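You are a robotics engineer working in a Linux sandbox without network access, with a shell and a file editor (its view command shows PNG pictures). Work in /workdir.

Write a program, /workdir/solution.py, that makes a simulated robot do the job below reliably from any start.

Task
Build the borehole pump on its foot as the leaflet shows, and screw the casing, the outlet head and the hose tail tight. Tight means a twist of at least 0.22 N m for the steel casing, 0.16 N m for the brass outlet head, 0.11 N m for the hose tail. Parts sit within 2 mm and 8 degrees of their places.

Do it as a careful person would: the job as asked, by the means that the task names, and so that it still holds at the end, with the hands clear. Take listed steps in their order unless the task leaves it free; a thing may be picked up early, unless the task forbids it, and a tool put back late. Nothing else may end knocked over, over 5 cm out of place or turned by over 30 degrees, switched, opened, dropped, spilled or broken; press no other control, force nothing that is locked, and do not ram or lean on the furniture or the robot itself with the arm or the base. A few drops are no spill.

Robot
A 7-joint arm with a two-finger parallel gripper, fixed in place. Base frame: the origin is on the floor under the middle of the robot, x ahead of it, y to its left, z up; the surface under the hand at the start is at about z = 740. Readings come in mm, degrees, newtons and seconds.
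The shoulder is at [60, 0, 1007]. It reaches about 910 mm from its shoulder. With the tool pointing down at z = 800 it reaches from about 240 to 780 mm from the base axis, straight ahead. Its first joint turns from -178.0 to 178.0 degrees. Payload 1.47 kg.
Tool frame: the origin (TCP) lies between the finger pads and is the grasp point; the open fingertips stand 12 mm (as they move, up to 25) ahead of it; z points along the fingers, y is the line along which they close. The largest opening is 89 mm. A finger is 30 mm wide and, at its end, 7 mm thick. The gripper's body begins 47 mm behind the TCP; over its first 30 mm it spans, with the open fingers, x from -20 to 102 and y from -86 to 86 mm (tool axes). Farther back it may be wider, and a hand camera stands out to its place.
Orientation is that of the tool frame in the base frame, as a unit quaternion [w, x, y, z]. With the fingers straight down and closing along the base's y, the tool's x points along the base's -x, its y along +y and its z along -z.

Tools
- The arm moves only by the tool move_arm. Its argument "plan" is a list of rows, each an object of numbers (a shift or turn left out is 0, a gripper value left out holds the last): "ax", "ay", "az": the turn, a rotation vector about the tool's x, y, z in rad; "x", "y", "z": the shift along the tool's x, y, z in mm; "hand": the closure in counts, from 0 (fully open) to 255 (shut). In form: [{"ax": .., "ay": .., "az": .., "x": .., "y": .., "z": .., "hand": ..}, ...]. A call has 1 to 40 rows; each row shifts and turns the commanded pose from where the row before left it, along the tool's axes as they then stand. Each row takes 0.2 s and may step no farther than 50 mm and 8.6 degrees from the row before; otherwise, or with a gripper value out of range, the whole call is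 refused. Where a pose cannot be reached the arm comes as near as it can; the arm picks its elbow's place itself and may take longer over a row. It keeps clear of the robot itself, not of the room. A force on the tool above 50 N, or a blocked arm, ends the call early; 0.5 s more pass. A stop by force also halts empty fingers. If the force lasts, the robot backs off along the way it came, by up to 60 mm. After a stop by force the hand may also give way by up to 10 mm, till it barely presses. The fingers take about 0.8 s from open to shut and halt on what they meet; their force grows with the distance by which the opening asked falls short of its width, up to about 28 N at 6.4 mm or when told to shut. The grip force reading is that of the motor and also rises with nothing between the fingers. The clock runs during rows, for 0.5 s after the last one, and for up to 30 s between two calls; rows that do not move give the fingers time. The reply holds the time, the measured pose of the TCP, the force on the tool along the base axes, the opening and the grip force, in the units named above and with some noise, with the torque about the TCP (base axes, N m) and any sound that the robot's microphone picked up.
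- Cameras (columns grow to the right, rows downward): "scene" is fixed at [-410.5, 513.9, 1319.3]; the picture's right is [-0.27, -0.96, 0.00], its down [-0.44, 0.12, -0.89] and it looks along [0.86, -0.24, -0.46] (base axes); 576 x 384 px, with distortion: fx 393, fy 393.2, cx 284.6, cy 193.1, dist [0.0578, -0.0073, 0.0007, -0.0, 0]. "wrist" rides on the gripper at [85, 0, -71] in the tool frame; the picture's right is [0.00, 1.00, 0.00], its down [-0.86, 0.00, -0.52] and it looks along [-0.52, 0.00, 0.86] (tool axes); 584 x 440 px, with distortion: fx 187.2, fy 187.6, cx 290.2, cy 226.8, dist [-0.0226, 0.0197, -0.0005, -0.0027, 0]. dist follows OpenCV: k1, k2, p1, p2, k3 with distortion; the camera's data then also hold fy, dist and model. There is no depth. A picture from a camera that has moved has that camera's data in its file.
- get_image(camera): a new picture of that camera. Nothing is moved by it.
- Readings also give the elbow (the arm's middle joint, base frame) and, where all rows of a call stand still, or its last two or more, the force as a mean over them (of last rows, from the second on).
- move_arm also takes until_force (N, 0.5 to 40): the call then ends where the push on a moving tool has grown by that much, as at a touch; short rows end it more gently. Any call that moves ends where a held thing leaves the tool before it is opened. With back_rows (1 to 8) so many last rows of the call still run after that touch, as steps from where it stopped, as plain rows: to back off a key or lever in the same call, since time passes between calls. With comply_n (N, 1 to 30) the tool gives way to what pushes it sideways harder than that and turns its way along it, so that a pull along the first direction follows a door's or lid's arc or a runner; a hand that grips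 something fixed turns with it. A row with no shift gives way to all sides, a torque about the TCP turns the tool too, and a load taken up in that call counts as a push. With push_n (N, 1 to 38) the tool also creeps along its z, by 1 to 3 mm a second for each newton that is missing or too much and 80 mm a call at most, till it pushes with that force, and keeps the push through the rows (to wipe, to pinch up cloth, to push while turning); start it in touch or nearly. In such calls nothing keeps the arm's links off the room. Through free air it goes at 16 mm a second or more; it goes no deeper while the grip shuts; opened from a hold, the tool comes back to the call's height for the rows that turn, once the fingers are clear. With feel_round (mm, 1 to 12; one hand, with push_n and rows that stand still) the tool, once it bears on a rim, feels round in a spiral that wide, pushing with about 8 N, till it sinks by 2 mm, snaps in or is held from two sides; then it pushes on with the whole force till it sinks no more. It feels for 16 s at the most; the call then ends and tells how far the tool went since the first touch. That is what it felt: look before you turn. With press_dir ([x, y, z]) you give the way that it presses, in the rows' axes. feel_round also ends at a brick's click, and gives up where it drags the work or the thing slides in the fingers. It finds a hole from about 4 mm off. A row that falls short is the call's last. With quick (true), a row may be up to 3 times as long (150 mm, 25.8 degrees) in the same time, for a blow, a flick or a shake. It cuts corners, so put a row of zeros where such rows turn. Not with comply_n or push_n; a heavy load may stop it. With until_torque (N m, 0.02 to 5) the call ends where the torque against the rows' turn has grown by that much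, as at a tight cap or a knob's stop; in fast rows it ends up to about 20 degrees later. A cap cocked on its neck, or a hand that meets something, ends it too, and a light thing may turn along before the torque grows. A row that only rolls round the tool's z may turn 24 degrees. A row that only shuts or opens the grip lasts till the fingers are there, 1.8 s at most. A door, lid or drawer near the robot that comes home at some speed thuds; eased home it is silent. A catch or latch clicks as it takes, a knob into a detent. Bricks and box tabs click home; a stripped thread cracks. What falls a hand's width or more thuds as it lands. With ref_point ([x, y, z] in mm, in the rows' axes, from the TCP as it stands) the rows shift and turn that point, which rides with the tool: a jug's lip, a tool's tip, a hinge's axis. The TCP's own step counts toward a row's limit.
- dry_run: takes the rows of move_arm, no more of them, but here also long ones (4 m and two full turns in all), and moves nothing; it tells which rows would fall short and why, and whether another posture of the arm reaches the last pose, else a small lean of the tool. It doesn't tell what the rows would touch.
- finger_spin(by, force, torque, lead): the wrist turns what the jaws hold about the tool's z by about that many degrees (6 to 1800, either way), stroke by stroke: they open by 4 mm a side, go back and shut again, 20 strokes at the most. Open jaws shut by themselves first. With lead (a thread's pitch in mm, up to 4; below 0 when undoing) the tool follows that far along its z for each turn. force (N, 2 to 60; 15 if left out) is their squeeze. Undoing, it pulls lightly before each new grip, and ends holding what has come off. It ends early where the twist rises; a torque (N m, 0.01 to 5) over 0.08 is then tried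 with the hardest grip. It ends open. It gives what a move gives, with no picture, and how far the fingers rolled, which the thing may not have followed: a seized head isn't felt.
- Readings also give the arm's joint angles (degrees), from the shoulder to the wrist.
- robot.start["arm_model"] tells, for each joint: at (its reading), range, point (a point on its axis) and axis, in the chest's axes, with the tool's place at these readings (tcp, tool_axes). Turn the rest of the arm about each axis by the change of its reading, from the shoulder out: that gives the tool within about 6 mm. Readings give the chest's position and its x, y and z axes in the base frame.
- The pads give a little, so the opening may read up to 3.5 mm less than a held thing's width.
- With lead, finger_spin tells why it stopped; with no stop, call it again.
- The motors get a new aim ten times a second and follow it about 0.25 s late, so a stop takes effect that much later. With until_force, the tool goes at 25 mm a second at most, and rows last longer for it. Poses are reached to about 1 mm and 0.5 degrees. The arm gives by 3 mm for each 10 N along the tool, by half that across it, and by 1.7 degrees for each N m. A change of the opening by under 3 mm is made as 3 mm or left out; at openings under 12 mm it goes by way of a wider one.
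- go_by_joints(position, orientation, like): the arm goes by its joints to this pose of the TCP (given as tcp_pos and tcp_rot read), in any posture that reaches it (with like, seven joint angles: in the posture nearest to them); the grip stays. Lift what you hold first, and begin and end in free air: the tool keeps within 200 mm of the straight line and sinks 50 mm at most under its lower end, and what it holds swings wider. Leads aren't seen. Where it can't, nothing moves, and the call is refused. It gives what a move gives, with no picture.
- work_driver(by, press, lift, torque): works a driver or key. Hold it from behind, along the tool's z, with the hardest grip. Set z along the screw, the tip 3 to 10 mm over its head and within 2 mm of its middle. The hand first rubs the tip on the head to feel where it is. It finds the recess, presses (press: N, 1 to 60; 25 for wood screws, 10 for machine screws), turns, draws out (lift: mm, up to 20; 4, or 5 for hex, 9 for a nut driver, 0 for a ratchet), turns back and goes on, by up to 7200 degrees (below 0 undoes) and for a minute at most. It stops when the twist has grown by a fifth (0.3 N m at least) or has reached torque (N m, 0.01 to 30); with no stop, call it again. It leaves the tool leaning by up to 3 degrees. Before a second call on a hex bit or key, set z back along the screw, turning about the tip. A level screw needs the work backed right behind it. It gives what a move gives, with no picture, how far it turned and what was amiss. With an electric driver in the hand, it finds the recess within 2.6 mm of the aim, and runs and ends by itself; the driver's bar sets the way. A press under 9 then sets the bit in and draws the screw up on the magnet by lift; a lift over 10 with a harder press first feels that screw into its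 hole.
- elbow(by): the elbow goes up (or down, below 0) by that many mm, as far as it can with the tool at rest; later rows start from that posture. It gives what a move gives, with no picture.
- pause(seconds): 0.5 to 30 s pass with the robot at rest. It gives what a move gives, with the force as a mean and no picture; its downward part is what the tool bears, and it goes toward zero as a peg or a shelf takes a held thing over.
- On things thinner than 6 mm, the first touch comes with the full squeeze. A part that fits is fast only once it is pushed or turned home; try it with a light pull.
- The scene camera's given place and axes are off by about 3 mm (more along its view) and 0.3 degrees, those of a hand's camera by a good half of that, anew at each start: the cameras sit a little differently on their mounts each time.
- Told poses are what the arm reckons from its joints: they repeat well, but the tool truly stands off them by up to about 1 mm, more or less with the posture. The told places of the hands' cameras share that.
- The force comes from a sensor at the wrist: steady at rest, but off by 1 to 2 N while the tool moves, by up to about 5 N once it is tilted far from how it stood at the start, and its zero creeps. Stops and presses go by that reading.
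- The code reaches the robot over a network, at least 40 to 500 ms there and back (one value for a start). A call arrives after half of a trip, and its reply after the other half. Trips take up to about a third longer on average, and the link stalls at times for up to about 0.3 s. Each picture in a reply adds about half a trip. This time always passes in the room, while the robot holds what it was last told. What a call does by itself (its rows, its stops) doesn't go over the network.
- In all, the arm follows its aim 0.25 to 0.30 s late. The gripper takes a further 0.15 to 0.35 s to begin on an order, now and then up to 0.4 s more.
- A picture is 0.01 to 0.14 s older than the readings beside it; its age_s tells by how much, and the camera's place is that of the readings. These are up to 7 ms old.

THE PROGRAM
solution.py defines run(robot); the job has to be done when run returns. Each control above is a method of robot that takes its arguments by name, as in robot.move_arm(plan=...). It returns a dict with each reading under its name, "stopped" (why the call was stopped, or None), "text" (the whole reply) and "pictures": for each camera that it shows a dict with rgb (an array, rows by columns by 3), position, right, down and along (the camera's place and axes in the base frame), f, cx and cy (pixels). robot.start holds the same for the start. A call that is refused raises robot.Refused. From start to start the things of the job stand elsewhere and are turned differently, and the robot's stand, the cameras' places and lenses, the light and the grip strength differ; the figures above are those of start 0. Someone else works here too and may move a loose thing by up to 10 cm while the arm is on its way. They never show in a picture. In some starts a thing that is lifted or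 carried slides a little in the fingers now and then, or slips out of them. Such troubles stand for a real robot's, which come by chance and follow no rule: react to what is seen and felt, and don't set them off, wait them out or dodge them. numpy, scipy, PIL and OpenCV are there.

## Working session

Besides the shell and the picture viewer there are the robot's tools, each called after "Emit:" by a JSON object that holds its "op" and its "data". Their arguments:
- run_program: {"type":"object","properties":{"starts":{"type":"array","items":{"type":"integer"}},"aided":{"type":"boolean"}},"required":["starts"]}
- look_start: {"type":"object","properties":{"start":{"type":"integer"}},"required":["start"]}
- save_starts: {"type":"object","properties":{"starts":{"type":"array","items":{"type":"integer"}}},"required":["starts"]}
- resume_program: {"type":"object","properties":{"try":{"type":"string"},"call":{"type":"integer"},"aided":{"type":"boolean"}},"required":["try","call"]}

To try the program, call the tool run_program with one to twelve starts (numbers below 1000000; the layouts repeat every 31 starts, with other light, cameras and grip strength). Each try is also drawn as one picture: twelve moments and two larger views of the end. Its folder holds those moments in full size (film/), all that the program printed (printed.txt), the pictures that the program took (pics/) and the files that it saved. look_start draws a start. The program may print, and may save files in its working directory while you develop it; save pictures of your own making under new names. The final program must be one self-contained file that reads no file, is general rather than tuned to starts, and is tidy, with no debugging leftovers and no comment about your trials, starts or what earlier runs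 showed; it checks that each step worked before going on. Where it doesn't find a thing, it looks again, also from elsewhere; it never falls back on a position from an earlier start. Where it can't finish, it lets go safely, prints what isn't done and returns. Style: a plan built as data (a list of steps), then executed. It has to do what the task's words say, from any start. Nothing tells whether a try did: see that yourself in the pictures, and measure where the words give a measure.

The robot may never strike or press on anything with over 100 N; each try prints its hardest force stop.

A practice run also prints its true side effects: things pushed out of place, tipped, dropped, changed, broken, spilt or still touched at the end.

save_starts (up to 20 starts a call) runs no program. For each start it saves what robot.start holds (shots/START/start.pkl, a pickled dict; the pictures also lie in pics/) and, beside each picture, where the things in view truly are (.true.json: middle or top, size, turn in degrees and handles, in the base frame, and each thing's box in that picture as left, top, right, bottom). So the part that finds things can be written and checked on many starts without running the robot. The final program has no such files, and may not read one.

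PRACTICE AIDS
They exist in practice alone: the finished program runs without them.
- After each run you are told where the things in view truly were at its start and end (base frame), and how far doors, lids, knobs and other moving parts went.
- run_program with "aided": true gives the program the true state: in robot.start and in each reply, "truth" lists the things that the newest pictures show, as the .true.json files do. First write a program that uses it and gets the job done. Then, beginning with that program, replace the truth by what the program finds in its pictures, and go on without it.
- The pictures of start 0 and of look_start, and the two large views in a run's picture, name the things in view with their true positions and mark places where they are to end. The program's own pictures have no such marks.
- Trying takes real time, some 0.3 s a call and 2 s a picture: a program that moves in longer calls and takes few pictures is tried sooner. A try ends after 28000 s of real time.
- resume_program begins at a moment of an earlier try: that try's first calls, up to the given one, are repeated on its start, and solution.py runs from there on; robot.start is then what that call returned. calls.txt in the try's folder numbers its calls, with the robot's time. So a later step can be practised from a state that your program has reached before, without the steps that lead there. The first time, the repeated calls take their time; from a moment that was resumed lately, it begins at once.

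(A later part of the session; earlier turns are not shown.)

```bash
cd /workdir && ls && wc -l src/*.py
```

```text
dev
pics
runs
shots
solution.py
src
start0
tmp
  207 src/a_geometry.py
  124 src/b_parts.py
  303 src/c_vision.py
  182 src/d_bench.py
  161 src/e_plan.py
  139 src/f_arm.py
  345 src/g_job.py
 1461 total
```

```bash
cd /workdir && cat src/a_geometry.py src/b_parts.py
```

```text
"""Builds the borehole pump on its foot and screws the casing, outlet head and hose tail tight.

Lengths are in mm and angles in degrees, in the base frame unless a name says otherwise.
"""
from dataclasses import dataclass, replace
from functools import lru_cache

import cv2
import numpy as np
from scipy import ndimage
from scipy.optimize import least_squares
from scipy.spatial.transform import Rotation

TABLE = 740.0
UP = np.array([0.0, 0.0, 1.0])
SHOULDER = np.array([60.0, 0.0, 0.0])
CAMERA = np.array([85.0, 0.0, -71.0])   # the wrist camera in the tool frame
WRIST = np.array([0.0, 0.0, -250.0])    # the wrist's middle in the tool frame
LEAN = 33.0   # at this lean the camera looks straight down


class Trouble(Exception):
    """A step did not work out; the message says what was seen or felt."""


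# ---------------------------------------------------------------- geometry

def wrap(angle, period=360.0):
    return (angle + period / 2) % period - period / 2


def heading(angle):
    return np.array([np.cos(np.radians(angle)), np.sin(np.radians(angle)), 0.0])


def bearing(vector):
    return float(np.degrees(np.arctan2(vector[1], vector[0])))


def turn(rotation_vector):
    return cv2.Rodrigues(np.radians(np.asarray(rotation_vector, float)))[0]


def apart(a, b):
    """Distance seen from above."""
    return float(np.hypot(a[0] - b[0], a[1] - b[1]))


def at_height(point, z):
    return np.array([point[0], point[1], z], float)


def grid(*axes):
    return np.stack(np.meshgrid(*axes, indexing="ij"), -1).astype(float)


def circle(step):
    return np.array([heading(angle) for angle in range(0, 360, step)])


CIRCLE, FINE_CIRCLE = circle(15), circle(5)


def fingertip(opening):
    """How far the fingertips stand ahead of the TCP; they swing on 55 mm links."""
    return float(np.sqrt(55 ** 2 - (opening / 2 - 9) ** 2) - 30)


def hand_pieces(opening):
    """The hand as convex pieces in the tool frame, each given by two rectangles; the pads come first."""
    half, tip = opening / 2, fingertip(opening)
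    fingers = [(((-15, 15), (half, half + 7), tip), ((-15, 15), (half, half + 13), tip - 42)),
               (((-9, 9), (half + 6, half + 14), tip - 27), ((-14, 14), (half, half + 20), tip - 42)),
               (((-14, 14), (half, half + 20), tip - 42), ((-14, 14), (half / 2, half + 34), -47)),
               (((-14, 14), (0, half + 34), -47), ((-14, 14), (0, half + 42), -77))]
    body = [(((-24, 29), (-50, 50), -47), ((-37, 37), (-50, 50), -75)),
            (((-37, 37), (-50, 50), -75), ((-45, 45), (-50, 50), -170)),
            (((-57, -36), (-17, 17), -79), ((-57, -36), (-17, 17), -114)),
            (((72, 98), (-13, 13), -55), ((68, 102), (-13, 13), -95)),
            (((35, 85), (-10, 10), -85), ((35, 60), (-10, 10), -125))]

    def corners(piece, side=1):
        return np.array([[[(x, side * y, z) for y in ys] for x in xs] for xs, ys, z in piece], float)

    return [corners(piece, side) for piece in fingers for side in (1, -1)] + [corners(piece) for piece in body]


@lru_cache(None)
def hand_points(opening):
    """Points all over the hand in the tool frame: those of the pads, and those of the rest."""
    def skin(corners, spacing):
        counts = [int(np.linalg.norm(np.diff(corners, axis=axis), axis=3).max() / spacing) + 2 for axis in range(3)]
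        shares = grid(*(np.linspace(0, 1, count) for count in counts)).reshape(-1, 3)
        shares = shares[(shares % 1 == 0).any(axis=1)]
        return np.einsum("ni,nj,nk,ijkx->nx", *np.stack([1 - shares.T, shares.T], -1), corners)

    pieces = hand_pieces(opening)
    return np.vstack([skin(piece, 5) for piece in pieces[:2]]), np.vstack([skin(piece, 11) for piece in pieces[2:]])


@dataclass(frozen=True, eq=False)
class Pose:
    """A tool pose with the fingers closing level.

    yaw is the direction of the camera's side; lean swings the fingers towards that side.
    """
    at: np.ndarray
    yaw: float
    lean: float

    @staticmethod
    def placing(tool_point, point, yaw, lean):
        """The pose that brings a point of the tool frame to a point in the room."""
        return Pose(point - Pose(point, yaw, lean).axes @ tool_point, yaw, lean)

    @property
    def axes(self):
        return turn([0, 0, self.yaw]) @ np.diag([1.0, -1.0, -1.0]) @ turn([0, self.lean, 0])

    @property
    def roll(self):
        """The yaw against the way in which the arm reaches out."""
        return wrap(self.yaw - bearing(self.to_room(WRIST) - SHOULDER))

    @property
    def in_plane(self):
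        return abs(self.roll) < 1

    def to_room(self, tool_points):
        return self.at + tool_points @ self.axes.T

    def shifted(self, by):
        return replace(self, at=self.at + by)

    def raised(self, by):
        return self.shifted(by * UP)

    def at_height(self, z):
        return replace(self, at=at_height(self.at, z))

    def way_to(self, goal, step=40.0, swing=7.5):
        """Poses up to goal. The wrist curves round the shoulder and never winds past its stop."""
        a, b = self.to_room(WRIST) - SHOULDER, goal.to_room(WRIST) - SHOULDER
        sweep = wrap(bearing(b) - bearing(a))
        spin, tip = sweep + goal.roll - self.roll, goal.lean - self.lean
        count = int(np.hypot(spin, tip) / swing) + 1
        while True:
            way = [Pose.placing(WRIST, SHOULDER + ((1 - f) * np.hypot(*a[:2]) + f * np.hypot(*b[:2]))
                                * heading(bearing(a) + f * sweep) + (a[2] + f * (b[2] - a[2])) * UP,
                                self.yaw + f * spin, self.lean + f * tip) for f in np.arange(count + 1) / count]
            longest = np.linalg.norm(np.diff([pose.at for pose in way], axis=0), axis=1).max()
            if longest <= step:
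                return way[1:]
            count = int(count * longest / step) + 1


class Kinematics:
    """The arm's chain, used to judge reach and where the links are."""

    def __init__(self, start):
        model, chest = start["arm_model"], np.array(start["chest position"])
        self.zero, self.limits = np.array(model["at"]), np.array(model["range"])
        self.points, self.tcp = model["point"] + chest, model["tcp"] + chest
        self.axes = np.array([axis / np.linalg.norm(axis) for axis in np.array(model["axis"])])
        self.tool = Rotation.from_matrix(np.transpose(model["tool_axes"])).as_matrix()

    def forward(self, joints):
        rotation, shift, points, axes = np.eye(3), np.zeros(3), [], []
        for point, axis, angle in zip(self.points, self.axes, joints - self.zero):
            points.append(rotation @ point + shift)
            axes.append(rotation @ axis)
            step = turn(axis * angle)
            shift = shift + rotation @ (point - step @ point)
            rotation = rotation @ step
        return rotation @ self.tcp + shift, rotation @ self.tool, np.array(points), np.array(axes)

    def solve(self, pose):
        """Joint angles for the pose with the elbow up, or None if it is out of reach."""
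        axes = pose.axes
        joints = np.array([wrap(pose.yaw - pose.roll), 20, 0, 90, 0, 90, -pose.roll])
        for _ in range(25):
            tcp, tool, points, joint_axes = self.forward(joints)
            error = np.r_[pose.at - tcp, 200 * cv2.Rodrigues(axes @ tool.T)[0].ravel(), -200 * np.radians(joints[2])]
            if np.abs(error).max() < 0.7:
                return joints
            jacobian = np.vstack([np.cross(joint_axes, tcp - points).T, 200 * joint_axes.T, 200 * np.eye(7)[2]])
            step = np.linalg.solve(jacobian.T @ jacobian + 30 * np.eye(7), jacobian.T @ error)
            joints = np.clip(joints + np.degrees(step) / max(1, np.abs(step).max() / 0.5),
                             self.limits[:, 0] + 6, self.limits[:, 1] - 6)
        return None

    def link_points(self, pose):
        """Points under the forearm and wrist, or None unless the arm can move freely about the pose.

        A straight wrist can only follow moves in the arm's own plane.
        """
        joints = self.solve(pose) if apart(pose.to_room(WRIST), SHOULDER) > 230 else None
        if joints is None or not 38 < joints[3] < 168 or np.any(np.abs(joints[[0, 4, 6]]) > (98, 160, 160)):
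            return None
        if joints[5] < 16 and not pose.in_plane:
            return None
        _, _, points, axes = self.forward(joints)
        spine = np.vstack([np.linspace(points[4] - 300 * axes[4], points[4], 16),
                           np.linspace(points[4], pose.to_room(WRIST), 4),
                           pose.to_room(np.linspace(WRIST, (0, 0, -175), 4))])
        ball = np.vstack([CIRCLE[::2], 0.7 * (CIRCLE[::3] - UP), -UP])
        return (spine[:, None] + 52 * ball).reshape(-1, 3)


# ---------------------------------------------------------------- the parts and the plan

@dataclass(frozen=True)
class Kind:
    """A part's shape about its axis and how it is handled. Heights count from its lower end."""
    name: str
    colour: str
    outline: tuple          # corners of the outer shape as (radius, height)
    rims: tuple             # circles that show from above, the surest first: (radius, height, the side its colour is on)
    bore: float = 0.0       # radius of the hole right through it
    hold: float = 0.0       # where the fingertips cross its axis for fitting
    leans: tuple = (45, 33)   # the tool's leans for fitting; the shaft has to pass between palm and camera
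    probe: float = 0.0      # the opening at which the fingertips can press on its top
    rests: tuple = (0, 90, 180)   # tilts at which it can lie on the bench

    @property
    def height(self):
        return self.outline[-1][1]

    @property
    def radius(self):
        return max(r for r, _ in self.outline)

    @property
    def waist(self):
        """The height of the middle of its widest section."""
        return float(np.mean([z for r, z in self.outline if r == self.radius]))

    def width_at(self, height):
        return 2 * np.interp(height, *np.transpose(self.outline)[::-1])


INSIDE, EITHER, OUTSIDE = 1, 0, -1
SCREEN = Kind("intake screen", "blue", ((30, 0), (30, 22)), ((30, 22, INSIDE), (28, 0, OUTSIDE)),
              bore=28, hold=13, leans=(37.3,), probe=52, rests=(0, 90))
IMPELLER = Kind("impeller", "cream", ((19.4, 0), (19.4, 11)), ((19.4, 11, INSIDE), (5.5, 11, OUTSIDE)),
                bore=5.5, hold=4.8, leans=(45, 37), probe=20)
DIFFUSER = Kind("diffuser", "black", ((24.5, 0), (24.5, 19), (21.7, 22)), ((24.5, 19, INSIDE), (7.3, 22, OUTSIDE)),
                bore=7.3, hold=7, leans=(45, 37), probe=22)
GUIDE = Kind("shaft guide", "green", ((24.5, 0), (24.5, 30)), ((24.5, 29, INSIDE),), bore=4.5, hold=12, probe=22)
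POPPET = Kind("poppet", "red", ((3.5, 0), (3.5, 13), (20, 13), (20, 16.5), (6.2, 17), (6.2, 30)), ((20, 16, INSIDE),),
              hold=22, rests=(0, 38, 135, 180))
CASING = Kind("casing", "steel", ((27.5, 0), (27.5, 144)), ((25, 144, INSIDE), (25, 0, EITHER)),
              bore=25, hold=114, probe=46)
HEAD = Kind("outlet head", "brass", ((24.5, 0), (24.5, 5), (27.5, 5), (27.5, 18), (13, 28), (13, 35.5)),
            ((27.5, 18, INSIDE),), bore=8, hold=9, probe=16)
TAIL = Kind("hose tail", "steel", ((8, 0), (8, 9), (12, 9), (12, 20), (6.7, 20), (6.7, 46)),
            ((4.2, 46, INSIDE), (6.4, 46, OUTSIDE), (11.4, 20, OUTSIDE)), bore=4, hold=27)


@dataclass(frozen=True)
class Step:
    """One picture of the leaflet: a part, and the height over the bench at which its lower end is to sit."""
    kind: Kind
    seat: float
    twist: float = 0.0      # in N m, for a part that is screwed on
    wrench: float = 0.0     # how far up the part the fingertips reach to screw it

    @property
    def landing(self):
        """Where its lower end comes to rest before it is screwed on."""
        return self.seat + (THREAD if self.twist else 0)


PLAN = [
    Step(SCREEN, 28),
    *(step for stage in range(5) for step in (Step(IMPELLER, 67 + 19 * stage), Step(DIFFUSER, 64 + 19 * stage))),
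    Step(GUIDE, 159),
    Step(POPPET, 176),
    Step(CASING, 52, twist=0.22, wrench=107),
    Step(HEAD, 190.5, twist=0.16, wrench=7),
    Step(TAIL, 217, twist=0.11, wrench=11),
]
PITCH, THREAD = 1.5, 4.5   # of all three threads: the pitch, and the length that is screwed in
SHAFT_TIP, HEX_TOP = 172.0, 155.0


@dataclass(frozen=True, eq=False)
class Part:
    """A part in the room: the middle of its axis, and the direction of its upper end."""
    kind: Kind
    centre: np.ndarray
    axis: np.ndarray

    @staticmethod
    def resting(kind, place, tilt=0.0, towards=0.0):
        sin, cos = np.sin(np.radians(tilt)), np.cos(np.radians(tilt))
        rise = max(r * abs(sin) - (z - kind.height / 2) * cos for r, z in kind.outline)
        return Part(kind, at_height(place, TABLE + rise), sin * heading(towards) + cos * UP)

    @property
    def tilt(self):
        return float(np.degrees(np.arctan2(np.hypot(*self.axis[:2]), self.axis[2])))

    @property
    def lowest(self):
        return float(self.rings(self.kind.outline)[..., 2].min())

    @property
    def stands(self):
        return self.tilt < 8 and self.lowest < TABLE + 2

    def at(self, height):
        return self.centre + (height - self.kind.height / 2) * self.axis

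    def rings(self, corners, directions=CIRCLE):
        """Points round the axis for each (radius, height)."""
        spokes = directions @ turn(self.tilt * heading(bearing(self.axis) + 90)).T
        corners = np.asarray(corners, float)[:, None]
        return self.at(corners[..., 1:]) + corners[..., :1] * spokes

    def surface(self, spacing=2.0, directions=FINE_CIRCLE):
        """Points all over the outer shape."""
        outline = np.array([(0, 0), *self.kind.outline, (0, self.kind.height)], float)
        corners = [np.linspace(a, b, int(np.linalg.norm(b - a) / spacing) + 2) for a, b in zip(outline, outline[1:])]
        return self.rings(np.vstack(corners), directions).reshape(-1, 3)

    def touches(self, points, margin):
        heights = (points - self.at(0)) @ self.axis
        radii = np.linalg.norm(np.cross(points - self.centre, self.axis), axis=1)
        return bool(np.any((np.abs(heights - self.kind.height / 2) < self.kind.height / 2 + margin)
                           & (radii < self.kind.width_at(heights) / 2 + margin)))
```

```bash
cd /workdir && cat src/e_plan.py src/f_arm.py
```

```text
# ---------------------------------------------------------------- grips and ways

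GAP = 6.0                       # the pads stand this far off a part before they close on it
HOVER = 60.0                    # the hand comes straight down on its work from at least this high
MARGINS = (2, 4, 8, 14, 22)
LEANS = (-33, -15, 0, 15, 33, 45, 57)


def fitting_point(width):
    """The point of the pads where a part's axis crosses their tips."""
    return np.array([-11.0, 0.0, fingertip(width)])


@dataclass(frozen=True, eq=False)
class Grip:
    """A part between the pads: its middle and its axis in the tool frame, and its width there."""
    kind: Kind
    centre: np.ndarray
    axis: np.ndarray
    width: float

    @staticmethod
    def of(part, pose, width):
        return Grip(part.kind, (part.centre - pose.at) @ pose.axes, part.axis @ pose.axes, width)

    @property
    def lean(self):
        """The lean at which the part stands upright."""
        return float(np.degrees(np.arctan2(self.axis[0], -self.axis[2])))

    def held(self, pose):
        return Part(self.kind, pose.to_room(self.centre), pose.axes @ self.axis)

    def upright(self, point, yaw):
        """The pose that holds the part upright with its lower end at point."""
        return Pose.placing(self.centre - self.kind.height / 2 * self.axis, point, yaw, self.lean)

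    def set_down(self, place, yaw, lean):
        pose = Pose.placing(self.centre, place, yaw, lean)
        return pose.raised(TABLE - self.held(pose).lowest)


@dataclass(frozen=True, eq=False)
class Pick:
    """A way to take a part. With lean_after it is only taken to be set down at that lean in the open."""
    part: Part
    pose: Pose
    width: float
    lean_after: float = None
    gain: float = 0.0    # how much the grip is worth apart from the room round it

    def merit(self, relief, tried):
        merit = relief.merit(self.pose, self.width + 2 * GAP)
        repeats = sum(apart(pose.at, self.pose.at) < 15 and abs(wrap(pose.yaw - self.pose.yaw)) < 25 for pose in tried)
        return merit if merit is None else merit + self.gain - 6 * repeats


def approaches(part):
    """The yaws at which the pads close across the part, each with its tilt towards the camera's side."""
    flat = min(part.tilt, 180 - part.tilt) < 8
    yaws = bearing(part.centre - SHOULDER) + np.arange(-140, 141, 10) if flat \
        else bearing(part.axis) + np.array([0, 180, -8, 8, 172, 188])
    return [(yaw, np.degrees(np.arctan2(part.axis @ heading(yaw), part.axis[2]))) for yaw in yaws]


def fitting_picks(part):
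    """Grips in which the part can go straight onto the pump."""
    kind, width = part.kind, part.kind.width_at(part.kind.hold)
    return [Pick(part, Pose.placing(fitting_point(width), part.at(kind.hold), yaw, lean - tilt), width, gain=-2 * rank)
            for rank, lean in enumerate(kind.leans) for yaw, tilt in approaches(part)
            if LEANS[0] <= lean - tilt <= LEANS[-1]]


def moving_picks(part):
    """Grips for moving the part into the open and turning it as far towards upright as the bench allows."""
    kind, picks = part.kind, []
    height = max(kind.waist, kind.height - 30) if part.tilt < 45 else kind.waist
    width = kind.width_at(height)
    for yaw, tilt in approaches(part):
        for lean in LEANS:
            swings = [(rest, wrap(tilt - side * rest)) for rest in kind.rests for side in (1, -1)] + [(part.tilt, 0)]
            rest, swing = next(pair for pair in swings if LEANS[0] - 8 <= lean + pair[1] <= LEANS[-1] + 8)
            after = float(np.clip(lean + swing, LEANS[0], LEANS[-1]))
            lying = Part.resting(kind, part.centre, rest)
            point = pad_point(width, (lean, after), [it.at(height)[2] - it.lowest for it in (part, lying)])
            if point is not None:
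                gain = (part.tilt - rest) / 4 - abs(lean - 15) / 20
                picks.append(Pick(part, Pose.placing(point, part.at(height), yaw, lean), width, after, gain))
    return picks


def pad_point(width, leans, heights):
    """The innermost point of the pads that keeps them off the bench when held at these leans and heights."""
    x, depth = grid(np.arange(-12, 13), np.arange(9)).reshape(-1, 2).T
    clear = np.all([depth * np.cos(lean) + 15 * abs(np.sin(lean)) + x * np.sin(lean) < height - 2
                    for lean, height in zip(np.radians(leans), heights)], axis=0)
    pick = (clear * (np.minimum(depth + 3, 15 - np.abs(x)) + (depth + 15 - np.abs(x)) / 100)).argmax()
    return np.array([x[pick], 0.0, fingertip(width) - depth[pick]]) if clear.any() else None


class Relief:
    """The heights on the bench, grown by several margins, to keep the arm clear of them."""

    def __init__(self, bench, kinematics, without=None, pump=True):
        self.cells, self.kinematics = bench.cells, kinematics
        heights = bench.heights(without, pump)
        grown = {margin: cv2.dilate(heights, disc(margin)) for margin in MARGINS}
        self.levels = {margin: TABLE + level + margin * (level > 0) for margin, level in grown.items()}

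    def _points(self, pose, opening, grip):
        links = self.kinematics.link_points(pose)
        if links is None:
            return None
        pads, hand = hand_points(round(opening))
        load = [grip.held(pose).surface(8, CIRCLE) + UP] if grip else []
        return np.vstack([pose.to_room(pads), pose.to_room(hand) - 3 * UP, links - 8 * UP, *load])

    def room(self, pose, opening, grip=None):
        """The margin by which the arm clears everything at pose and straight above it; 0 if it does not."""
        points = self._points(pose, opening, grip)
        if points is None or self.kinematics.link_points(pose.raised(HOVER)) is None:
            return 0
        cells = self.cells(points)
        return max((margin for margin, level in self.levels.items() if (points[:, 2] > level[cells]).all()), default=0)

    def merit(self, pose, opening, grip=None, side=0.0):
        """How good a pose is to work at, or None: mostly its room, then a wrist well bent to the given side."""
        room = self.room(pose, opening, grip)
        return min(room, 14) - abs(abs(pose.roll) - 70) / 20 - 5 * (side * pose.roll < 0) if room else None

    def lifted(self, pose, opening, grip=None):
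        """The pose raised till all is well clear, or None if the arm cannot be there."""
        for _ in range(5):
            points = self._points(pose, opening, grip)
            if points is None:
                return None
            lack = (np.maximum(self.levels[MARGINS[-1]][self.cells(points)], TABLE + 15) - points[:, 2]).max()
            if lack < 1:
                return pose
            pose = pose.raised(lack)
        return None

    def route(self, start, goal, grip):
        """A low way for a held part from over start to over goal, or None if the arm cannot follow it."""
        low = min(start.at[2], goal.at[2])
        way = [start, *start.at_height(low).way_to(goal.at_height(low), 25)[:-1], goal.at_height(low)]
        way = [self.lifted(pose.at_height(max(pose.at[2], low + 20)), grip.width, grip) for pose in way]
        if None in way:
            return None
        heights = ndimage.maximum_filter1d([pose.at[2] for pose in way], 3)
        heights = np.minimum(np.maximum.accumulate(heights), np.maximum.accumulate(heights[::-1])[::-1])
        way = [pose.at_height(z) for pose, z in zip(way, heights)]
        return way if all(self.kinematics.link_points(pose) is not None for pose in way) else None


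def best(options, merit):
    """The option with the highest merit, or None if none has any."""
    rated = [(rating, option) for option in options if (rating := merit(option)) is not None]
    return max(rated, key=lambda pair: pair[0])[1] if rated else None


# ---------------------------------------------------------------- the arm

CRUISE = TABLE + 355   # the empty hand travels at this height, over everything on the bench


class Arm:
    """The robot's controls in terms of poses. Rows count from the commanded pose, which is kept in `pose`."""

    def __init__(self, robot):
        self.robot, self.reading = robot, robot.start
        self.kinematics = Kinematics(robot.start)
        self.pose = self.measured
        self.mount = np.zeros(6)

    @property
    def opening(self):
        return self.reading["opening"]

    @property
    def axes(self):
        return Rotation.from_quat(np.roll(self.reading["tcp_rot"], -1)).as_matrix()

    @property
    def measured(self):
        axes = self.axes
        yaw = bearing(axes[:, 1]) + 90
        lean = np.degrees(np.arctan2(axes[:, 2] @ heading(yaw), -axes[2, 2]))
        return Pose(np.array(self.reading["tcp_pos"]), yaw, float(lean))

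    def within_reach(self, pose):
        """The pose drawn in, pushed out or moved off the robot's back as far as the arm needs."""
        wrist = pose.to_room(WRIST) - SHOULDER
        out, forward = np.hypot(*wrist[:2]), np.clip(bearing(wrist), -95, 95)
        poses = (pose.shifted((out + by) * heading(forward) - at_height(wrist, 0))
                 for by in sorted(range(-300, 200, 15), key=abs))
        return next((pose for pose in poses if self.kinematics.link_points(pose) is not None), pose)

    def overhead(self, pose):
        return self.within_reach(pose.at_height(max(CRUISE, pose.at[2])))

    def _rows(self, poses, **options):
        rows = []
        for before, after in zip([self.pose, *poses], poses):
            change = np.r_[before.axes.T @ (after.at - before.at), cv2.Rodrigues(before.axes.T @ after.axes)[0].ravel()]
            rows.append(dict(zip(("x", "y", "z", "ax", "ay", "az"), change.tolist())))
        for first in range(0, len(rows), 40):
            self.reading = self.robot.move_arm(plan=rows[first:first + 40], **options)
            self.pose = poses[:first + 40][-1]
            if self.reading["stopped"]:
                break
        return self.reading["stopped"]

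    def move(self, *goals, step=40.0):
        """Moves through the goals in free air."""
        poses = []
        for goal in goals:
            poses += (poses[-1] if poses else self.pose).way_to(goal, step)
        self._rows(poses)
        self._arrive(poses[-1])

    def _arrive(self, goal):
        if self.reading["stopped"] or np.linalg.norm(self.measured.at - goal.at) > 7:
            self.pose = self.measured
            raise Trouble(self.reading["stopped"] or "the arm fell short")
        self.pose = goal

    def lower(self, goal, force, gently=10.0):
        """Sinks straight down to goal or to a touch, the last mm gently. Returns how far over goal the tool stays."""
        near = goal.raised(np.clip(self.pose.at[2] - goal.at[2], 0, gently))
        stopped = self._rows(self.pose.way_to(near, 10) + near.way_to(goal, 2), until_force=force)
        short = self.measured.at[2] - goal.at[2]
        if stopped:
            self.pose = goal.raised(short)
            if "as much as was asked" not in stopped:
                self.pose = self.measured
                raise Trouble(stopped)
        return short

    def feel_down(self, force, radius):
        """Presses down and feels round for the hole."""
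        self.reading = self.robot.move_arm(plan=[{}] * 3, push_n=force, feel_round=radius,
                                           press_dir=(self.pose.axes.T @ -UP).tolist())
        self.pose = self.measured

    def jump(self, goal):
        """Goes by the joints, which also brings the elbow back up. A long swing is made in several hops."""
        way = self.pose.way_to(goal, step=100)
        for hop in np.array_split(way, len(way) // 14 + 1):
            joints = self.kinematics.solve(hop[-1])
            if joints is None:
                raise Trouble("a pose is out of reach")
            try:
                self.reading = self.robot.go_by_joints(
                    position=hop[-1].at.tolist(), like=joints.tolist(),
                    orientation=np.roll(Rotation.from_matrix(hop[-1].axes).as_quat(), 1).tolist())
                self._arrive(hop[-1])
            except self.robot.Refused:
                self.move(hop[-1])

    def rise(self):
        if self.pose.at[2] < CRUISE - 1:
            self.move(self.pose.at_height(min(self.pose.at[2] + HOVER, CRUISE)), self.overhead(self.pose))

    def cruise(self, goal):
        """Takes the empty hand up, across and down to goal."""
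        self.rise()
        self.jump(self.overhead(goal))
        if goal.at[2] < CRUISE:
            self.move(goal)

    def set_opening(self, width):
        self.reading = self.robot.move_arm(plan=[{"hand": float(np.clip((89.2 - width) / 0.351, 0, 255))}])

    def spin(self, angle, torque):
        """Screws the part between the pads in. Tells whether the torque was reached."""
        for _ in range(3):
            self.reading = self.robot.finger_spin(by=angle, force=20, torque=torque, lead=PITCH)
            self.pose = self.measured
            angle -= self.reading.get("fingers rolled", angle)
            if self.reading["stopped"] or angle < 10:
                break
        return "rose to the torque" in (self.reading["stopped"] or "")

    def meets_twist(self, torque):
        """Rolls the hand on by a few degrees. Tells whether the torque was reached."""
        self.reading = self.robot.move_arm(plan=[{"az": np.radians(0.4)}] * 15, until_torque=torque)
        self.pose = self.measured
        return "torque" in (self.reading["stopped"] or "")

    def look(self, ground=np.zeros((0, 3))):
        picture = self.robot.get_image(camera="wrist")["pictures"]["wrist"]
        return self.view(picture, ground)

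    def view(self, picture, ground=np.zeros((0, 3))):
        pieces = hand_pieces(min(self.opening, 89))
        hand = [self.reading["tcp_pos"] + piece @ self.axes.T for piece in pieces[:6] + pieces[8:9]]
        return View(picture, ground, hand, self.mount)
```

```bash
cd /workdir && cat src/g_job.py
```

```text
# ---------------------------------------------------------------- the job

# where the camera goes to survey the bench, as (u, v, which way its side of the hand points)
SURVEY = ((-60, 200, 1), (30, 0, 1), (-60, -200, 1), (-60, 110, -1), (40, -100, -1), (-80, -260, -1), (60, -380, -1))
ROLL = 50.0      # the hand works this far to either side of the arm's plane, where the wrist is well bent
PLAY = 1.8       # a part that is felt within this of its height is in its place
ATTEMPTS = 6


class Job:
    def __init__(self, robot):
        self.arm = Arm(robot)
        self.todo = list(PLAN)
        self.bench = None
        self.grip = None   # the part in the hand
        self.corner = 0.0  # for an impeller in the hand: where a corner of its bore points, against the hand's yaw
        self.tried = []    # the poses at which parts were to be taken, so that a second try differs from the first

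    def relief(self, **options):
        return Relief(self.bench, self.arm.kinematics, **options)

    # ------------------------------------------------------------ looking

    def look_down(self, place, height, yaw):
        """A picture from that height over place, or from as near there as the arm may go."""
        pose = self.arm.within_reach(Pose.placing(CAMERA, at_height(place, TABLE + height), yaw, LEAN))
        if pose.at[2] < CRUISE and self.bench:
            pose = self.relief().lifted(pose, 89) or self.arm.overhead(pose)
        try:
            self.arm.cruise(pose)
        except Trouble as trouble:
            print(f"Looking from where the arm has got to: {trouble}")
        return self.arm.look(self.bench.ground) if self.bench else self.arm.look()

    def sightings(self):
        """Likely places of the foot: from the first pictures, then from views across the whole reach."""
        pictures = self.arm.robot.start["pictures"]
        first = [sight_foot(self.arm.view(pictures["wrist"])), sight_foot(View(pictures["scene"]))]
        yield from sorted(first, key=lambda sighting: -sighting[0])
        for direction in (10, 45, -25, 80, -60):
            yield sight_foot(self.look_down(SHOULDER + 520 * heading(direction), 500, direction))

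    def find_foot(self):
        for likelihood, place in self.sightings():
            if likelihood < 0.3:
                continue
            try:
                outward = bearing(place - SHOULDER)
                view = self.look_down(place, 400, outward + ROLL)
                foot, facing = measure_foot(view, sight_foot(view)[1])
                views = [self.look_down(foot, 300, outward + roll) for roll in (ROLL, -ROLL)]
                foot, facing, self.arm.mount = calibrate(views, foot, facing)
                self.bench = Bench(foot, facing)
                return
            except Trouble as trouble:
                print(f"Looking on for the foot: {trouble}")
        raise Trouble("the pump's foot was not found")

    def survey(self):
        """Finds all the parts that are still to be fitted, and looks closer at those that are hard to make out."""
        self.clear_away(89)
        views = [self.look_down(self.bench.point((u, v)), 460, self.bench.facing + 80 * side) for u, v, side in SURVEY]
        self.bench.take_stock(views, [step.kind for step in self.todo])
        for part in list(self.bench.parts):
            if part.kind in (POPPET, TAIL) or not part.stands:
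                self.examine(part)

    def examine(self, part):
        """Finds a part anew in close views from three sides."""
        self.clear_away(89)
        outward = bearing(part.centre - SHOULDER)
        sides = (80, 0, -80) if self.arm.pose.roll > 0 else (-80, 0, 80)
        views = [self.look_down(part.centre - 130 * heading(outward + side), 210,
                                outward + np.copysign(ROLL, side or sides[0])) for side in sides]
        return self.bench.find_again(views, part)

    def look_in_hand(self):
        """Measures how the part sits between the pads."""
        view, pose = self.arm.look(self.bench.ground), self.arm.measured
        part, share = fit_rims(view, self.grip.held(pose), reach=5, rise=2, swing=2 * pose.axes[:, 1])
        grip = Grip.of(part, pose, self.grip.width)
        if share < 0.35 or abs(grip.lean - self.grip.lean) > 10:
            raise Trouble(f"the {part.kind.name} does not sit as it should in the hand")
        self.grip = grip

    # ------------------------------------------------------------ handling

    def clear_away(self, opening):
        """Takes the empty hand up and sets its opening there."""
        self.arm.rise()
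        self.arm.set_opening(opening)

    def choose(self, kind):
        """A pick for fitting a part of this kind, or else one that makes that possible."""
        bench, wanted = self.bench, self.bench.of_kind(kind)
        if not wanted:
            raise Trouble(f"no {kind.name} is in sight")
        free = [part for part in wanted if not bench.burdens(part)]
        burdens = [other for part in wanted for other in bench.burdens(part)]
        others = sorted((part for part in bench.parts if part.kind is not kind),
                        key=lambda part: min(apart(part.centre, it.centre) for it in wanted) - part.kind.height)
        for parts, picks in ((free, fitting_picks), (free, moving_picks), (burdens, moving_picks),
                             *(([part], moving_picks) for part in others[:3])):
            reliefs = {part: self.relief(without=part) for part in parts}
            pick = best([pick for part in parts for pick in picks(part)],
                        lambda pick: pick.merit(reliefs[pick.part], self.tried))
            if pick:
                self.tried.append(pick.pose)
                return pick
        raise Trouble(f"the hand cannot get at the {kind.name}")

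    def take(self, pick):
        """Takes a part after a last look at it. Returns False if it is not as it was thought to be."""
        self.clear_away(pick.width + 2 * GAP)
        self.arm.cruise(pick.pose.raised(HOVER))
        view = self.arm.look(self.bench.ground)
        part = confirm(view, pick.part)
        if part is None:
            if self.examine(pick.part) is None:
                self.survey()
            return False
        if part.kind is IMPELLER:
            self.corner = hex_corner(view, part) - pick.pose.yaw
        self.close_on(part, pick.pose.shifted(part.centre - pick.part.centre), pick.width)
        self.bench.parts.remove(pick.part)
        return True

    def close_on(self, part, pose, width):
        self.arm.move(pose.at_height(self.arm.pose.at[2]))
        if self.arm.lower(pose, force=6) > 1.5:
            raise Trouble(f"the fingers met something on their way down to the {part.kind.name}")
        self.arm.set_opening(0)
        if not -5 < self.arm.opening - width < 3:
            self.arm.set_opening(max(width, self.arm.opening) + 2 * GAP)
            raise Trouble(f"the fingers did not close on the {part.kind.name}")
        self.grip = Grip.of(part, self.arm.pose, width)

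    def carry(self, goal):
        """Takes the part in the hand to goal, low over the bench wherever the arm can do that."""
        arm, relief = self.arm, self.relief()
        way = relief.route(arm.pose, goal, self.grip)
        if way is None:
            way = relief.route(arm.overhead(arm.pose), arm.overhead(goal), self.grip)
            if way is None:
                raise Trouble(f"there is no way for the {self.grip.kind.name}")
            way = [arm.pose.raised(HOVER), *way, goal.raised(HOVER)]
        arm.move(*way, goal)

    def release(self):
        self.arm.set_opening(self.grip.width + 2 * GAP)
        self.grip = None

    def set_aside(self, lean):
        """Sets the part in the hand down in the open at that lean, and sees how it has come to rest."""
        arm, grip, relief = self.arm, self.grip, self.relief()
        poses = [grip.set_down(place, bearing(place - SHOULDER) + roll, lean)
                 for place in self.bench.free_places() for roll in range(-100, 101, 25)]
        pose = best(poses, lambda pose: relief.merit(pose, grip.width + 2 * GAP, grip, side=arm.pose.roll))
        if pose is None:
            raise Trouble(f"there is no room to set the {grip.kind.name} down")
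        self.carry(pose.raised(20))
        arm.lower(pose.raised(-3), force=3)
        part = grip.held(arm.pose)
        self.release()
        self.bench.parts.append(part)
        self.examine(part)

    def fetch(self, kind):
        """Ends with a part of this kind in the hand, held for fitting."""
        for _ in range(8):
            pick = self.choose(kind)
            if self.take(pick):
                if pick.lean_after is None:
                    return
                self.set_aside(pick.lean_after)
        raise Trouble(f"the {kind.name} could not be made ready")

    # ------------------------------------------------------------ at the pump

    def best_yaw(self, pose_at, opening, yaws=None):
        """The yaw at which the hand works best at the pump; pose_at gives the pose for a yaw."""
        relief = self.relief(pump=False)
        yaws = bearing(self.bench.foot - SHOULDER) + np.arange(-120, 121, 10) if yaws is None else yaws
        yaw = best(yaws, lambda yaw: relief.merit(pose_at(yaw), opening, side=self.arm.pose.roll))
        if yaw is None:
            raise Trouble("the hand has no room at the pump")
        return yaw

    def insert(self, step):
        """Lowers the part in the hand onto the pump and lets go of it."""
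        arm, bench, opening = self.arm, self.bench, self.grip.width + 2 * GAP
        entry = max(SHAFT_TIP, bench.built) + 8 - step.landing

        def landed(yaw):
            return self.grip.upright(bench.foot + step.landing * UP, yaw)

        keyed = bench.facing - self.corner + np.arange(0, 360, 60) if step.kind is IMPELLER else None
        yaw = self.best_yaw(landed, opening, keyed)
        self.carry(landed(yaw).shifted(entry * UP - 70 * heading(yaw)))
        self.look_in_hand()
        arm.move(landed(yaw).raised(entry))
        short = arm.lower(landed(yaw).raised(-3), force=10) - 3
        for twist in (4, -4, 8, -8):
            if short < PLAY:
                break
            if step.kind is IMPELLER and step.landing + short < HEX_TOP + 4:
                arm.move(landed(yaw + twist).raised(short + 2))
            else:
                arm.feel_down(force=10, radius=4)
            short = arm.lower(arm.pose.at_height(landed(yaw).at[2] - 3), force=10) - 3
        if short > 2 * PLAY:
            arm.move(arm.pose.raised(entry - short))
            raise Trouble(f"the {step.kind.name} stops {short:.0f} mm over its place")
        self.release()
        self.check(step.kind, step.landing)

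    def gauge(self, kind, seat, above):
        """How much too high a part with that seat stands, as felt on its top from `above` mm up; -6 if it is not there."""
        arm = self.arm

        def touching(yaw):
            corner = np.array([-14, 0, fingertip(kind.probe)])
            return Pose.placing(corner, self.bench.foot + (seat + kind.height) * UP, yaw, 45)

        pose = touching(arm.pose.yaw)
        if apart(pose.at, arm.pose.at) < 10 and abs(pose.lean - arm.pose.lean) < 20:
            arm.move(arm.pose.at_height(pose.at[2] + above), pose.raised(above))
        else:
            pose = touching(self.best_yaw(touching, kind.probe))
            arm.cruise(pose.raised(above))
        arm.set_opening(kind.probe)
        excess = arm.lower(pose.raised(-6), force=4, gently=above + 6) - 6
        arm.move(arm.pose.raised(8))
        if kind is SCREEN and excess < PLAY:   # its top is flush with the foot's shoulder, so it has to be seen too
            arm.set_opening(89)
            view = arm.look(self.bench.ground)
            screen = Part(kind, self.bench.foot + (seat + kind.height / 2) * UP, UP)
            return excess if ring_values(view, view.likeness["blue"], screen, 29, 22).mean() > 0.25 else -6
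        return excess

    def check(self, kind, seat):
        excess = self.gauge(kind, seat, above=12)
        if abs(excess) > PLAY:
            raise Trouble(f"the top of the {kind.name} is felt {excess:+.1f} mm from its place")

    def set_wrench(self, step, height):
        """Puts the open fingers straight down round a threaded part whose lower end is at that height."""
        width = step.kind.width_at(step.wrench)

        def round_it(yaw):
            return Pose.placing(fingertip(width) * UP, self.bench.foot + (height + step.wrench) * UP, yaw, 0)

        pose = round_it(bearing(self.bench.foot - SHOULDER))
        self.clear_away(width + 2 * GAP)
        self.arm.cruise(pose.raised(step.kind.height - step.wrench + 10))
        if self.arm.lower(pose, force=6) > 1.5:
            raise Trouble(f"the fingers do not pass round the {step.kind.name}")
        return width

    def screw(self, step, height):
        """Screws a part down from that height, and checks its twist and where it ends."""
        arm = self.arm
        width = self.set_wrench(step, height)
        tight = arm.spin(360 * (height - step.seat + 1.5) / PITCH, 1.36 * step.twist)
        if tight:
            arm.set_opening(0)
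            tight = arm.meets_twist(1.15 * step.twist)
        arm.set_opening(width + 2 * GAP)
        if not tight:
            raise Trouble(f"the {step.kind.name} has not become tight")
        self.check(step.kind, step.seat)

    def take_off(self, step, height):
        """Takes a part that is stuck with its lower end at that height off the pump and sets it aside."""
        kind, width = step.kind, step.kind.width_at(step.kind.hold)
        part = Part(kind, self.bench.foot + (height + kind.height / 2) * UP, UP)

        def holding(yaw):
            return Pose.placing(fitting_point(width), part.at(kind.hold), yaw, kind.leans[0])

        pose = holding(self.best_yaw(holding, width + 2 * GAP))
        self.clear_away(width + 2 * GAP)
        self.arm.cruise(pose.raised(HOVER))
        self.close_on(part, pose, width)
        self.arm.move(pose.raised(max(SHAFT_TIP, self.bench.built, height) + 10 - height), step=10)
        self.set_aside(kind.leans[0])

    def recover(self, step):
        """Empties the hand and finds out where the part is. Returns its height if it sits on the pump."""
        if self.let_go():
            return None
        self.clear_away(step.kind.probe)
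        excess = self.gauge(step.kind, step.landing, above=max(SHAFT_TIP, self.bench.built) + 12 - step.landing)
        if excess > PLAY:
            self.take_off(step, step.landing + excess)
        elif step.landing + excess > step.seat - 1.2:
            return step.landing + excess
        else:
            self.survey()
        return None

    def let_go(self):
        """Sets down what the hand still holds, and tells whether there was anything."""
        holding = bool(self.grip) and self.arm.opening > self.grip.width / 3
        if holding:
            self.arm.move(self.arm.pose.raised(20))
            self.set_aside(float(np.clip(self.grip.lean, LEANS[0], LEANS[-1])))
        self.grip = None
        return holding

    def fit(self, step):
        """Does one step of the plan, and starts it over after a mishap."""
        for attempt in range(ATTEMPTS):
            try:
                height = self.recover(step) if attempt else None
                if height is None:
                    self.fetch(step.kind)
                    self.insert(step)
                if step.twist:
                    self.screw(step, height or step.landing)
                self.bench.built = max(self.bench.built, step.seat + step.kind.height)
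                return
            except Trouble as trouble:
                print(f"Trouble with the {step.kind.name}: {trouble}")
        raise Trouble(f"the {step.kind.name} could not be fitted")


def run(robot):
    job = Job(robot)
    try:
        job.find_foot()
        job.survey()
        while job.todo:
            job.fit(job.todo[0])
            job.todo.pop(0)
        print("The pump is built, and its three threads are tight.")
    except (Trouble, robot.Refused) as trouble:
        print(f"Stopped: {trouble}. Not fitted: {', '.join(step.kind.name for step in job.todo)}.")
    try:
        job.let_go()
        job.clear_away(89)
    except (Trouble, robot.Refused) as trouble:
        print(f"The hand could not be cleared: {trouble}")
```

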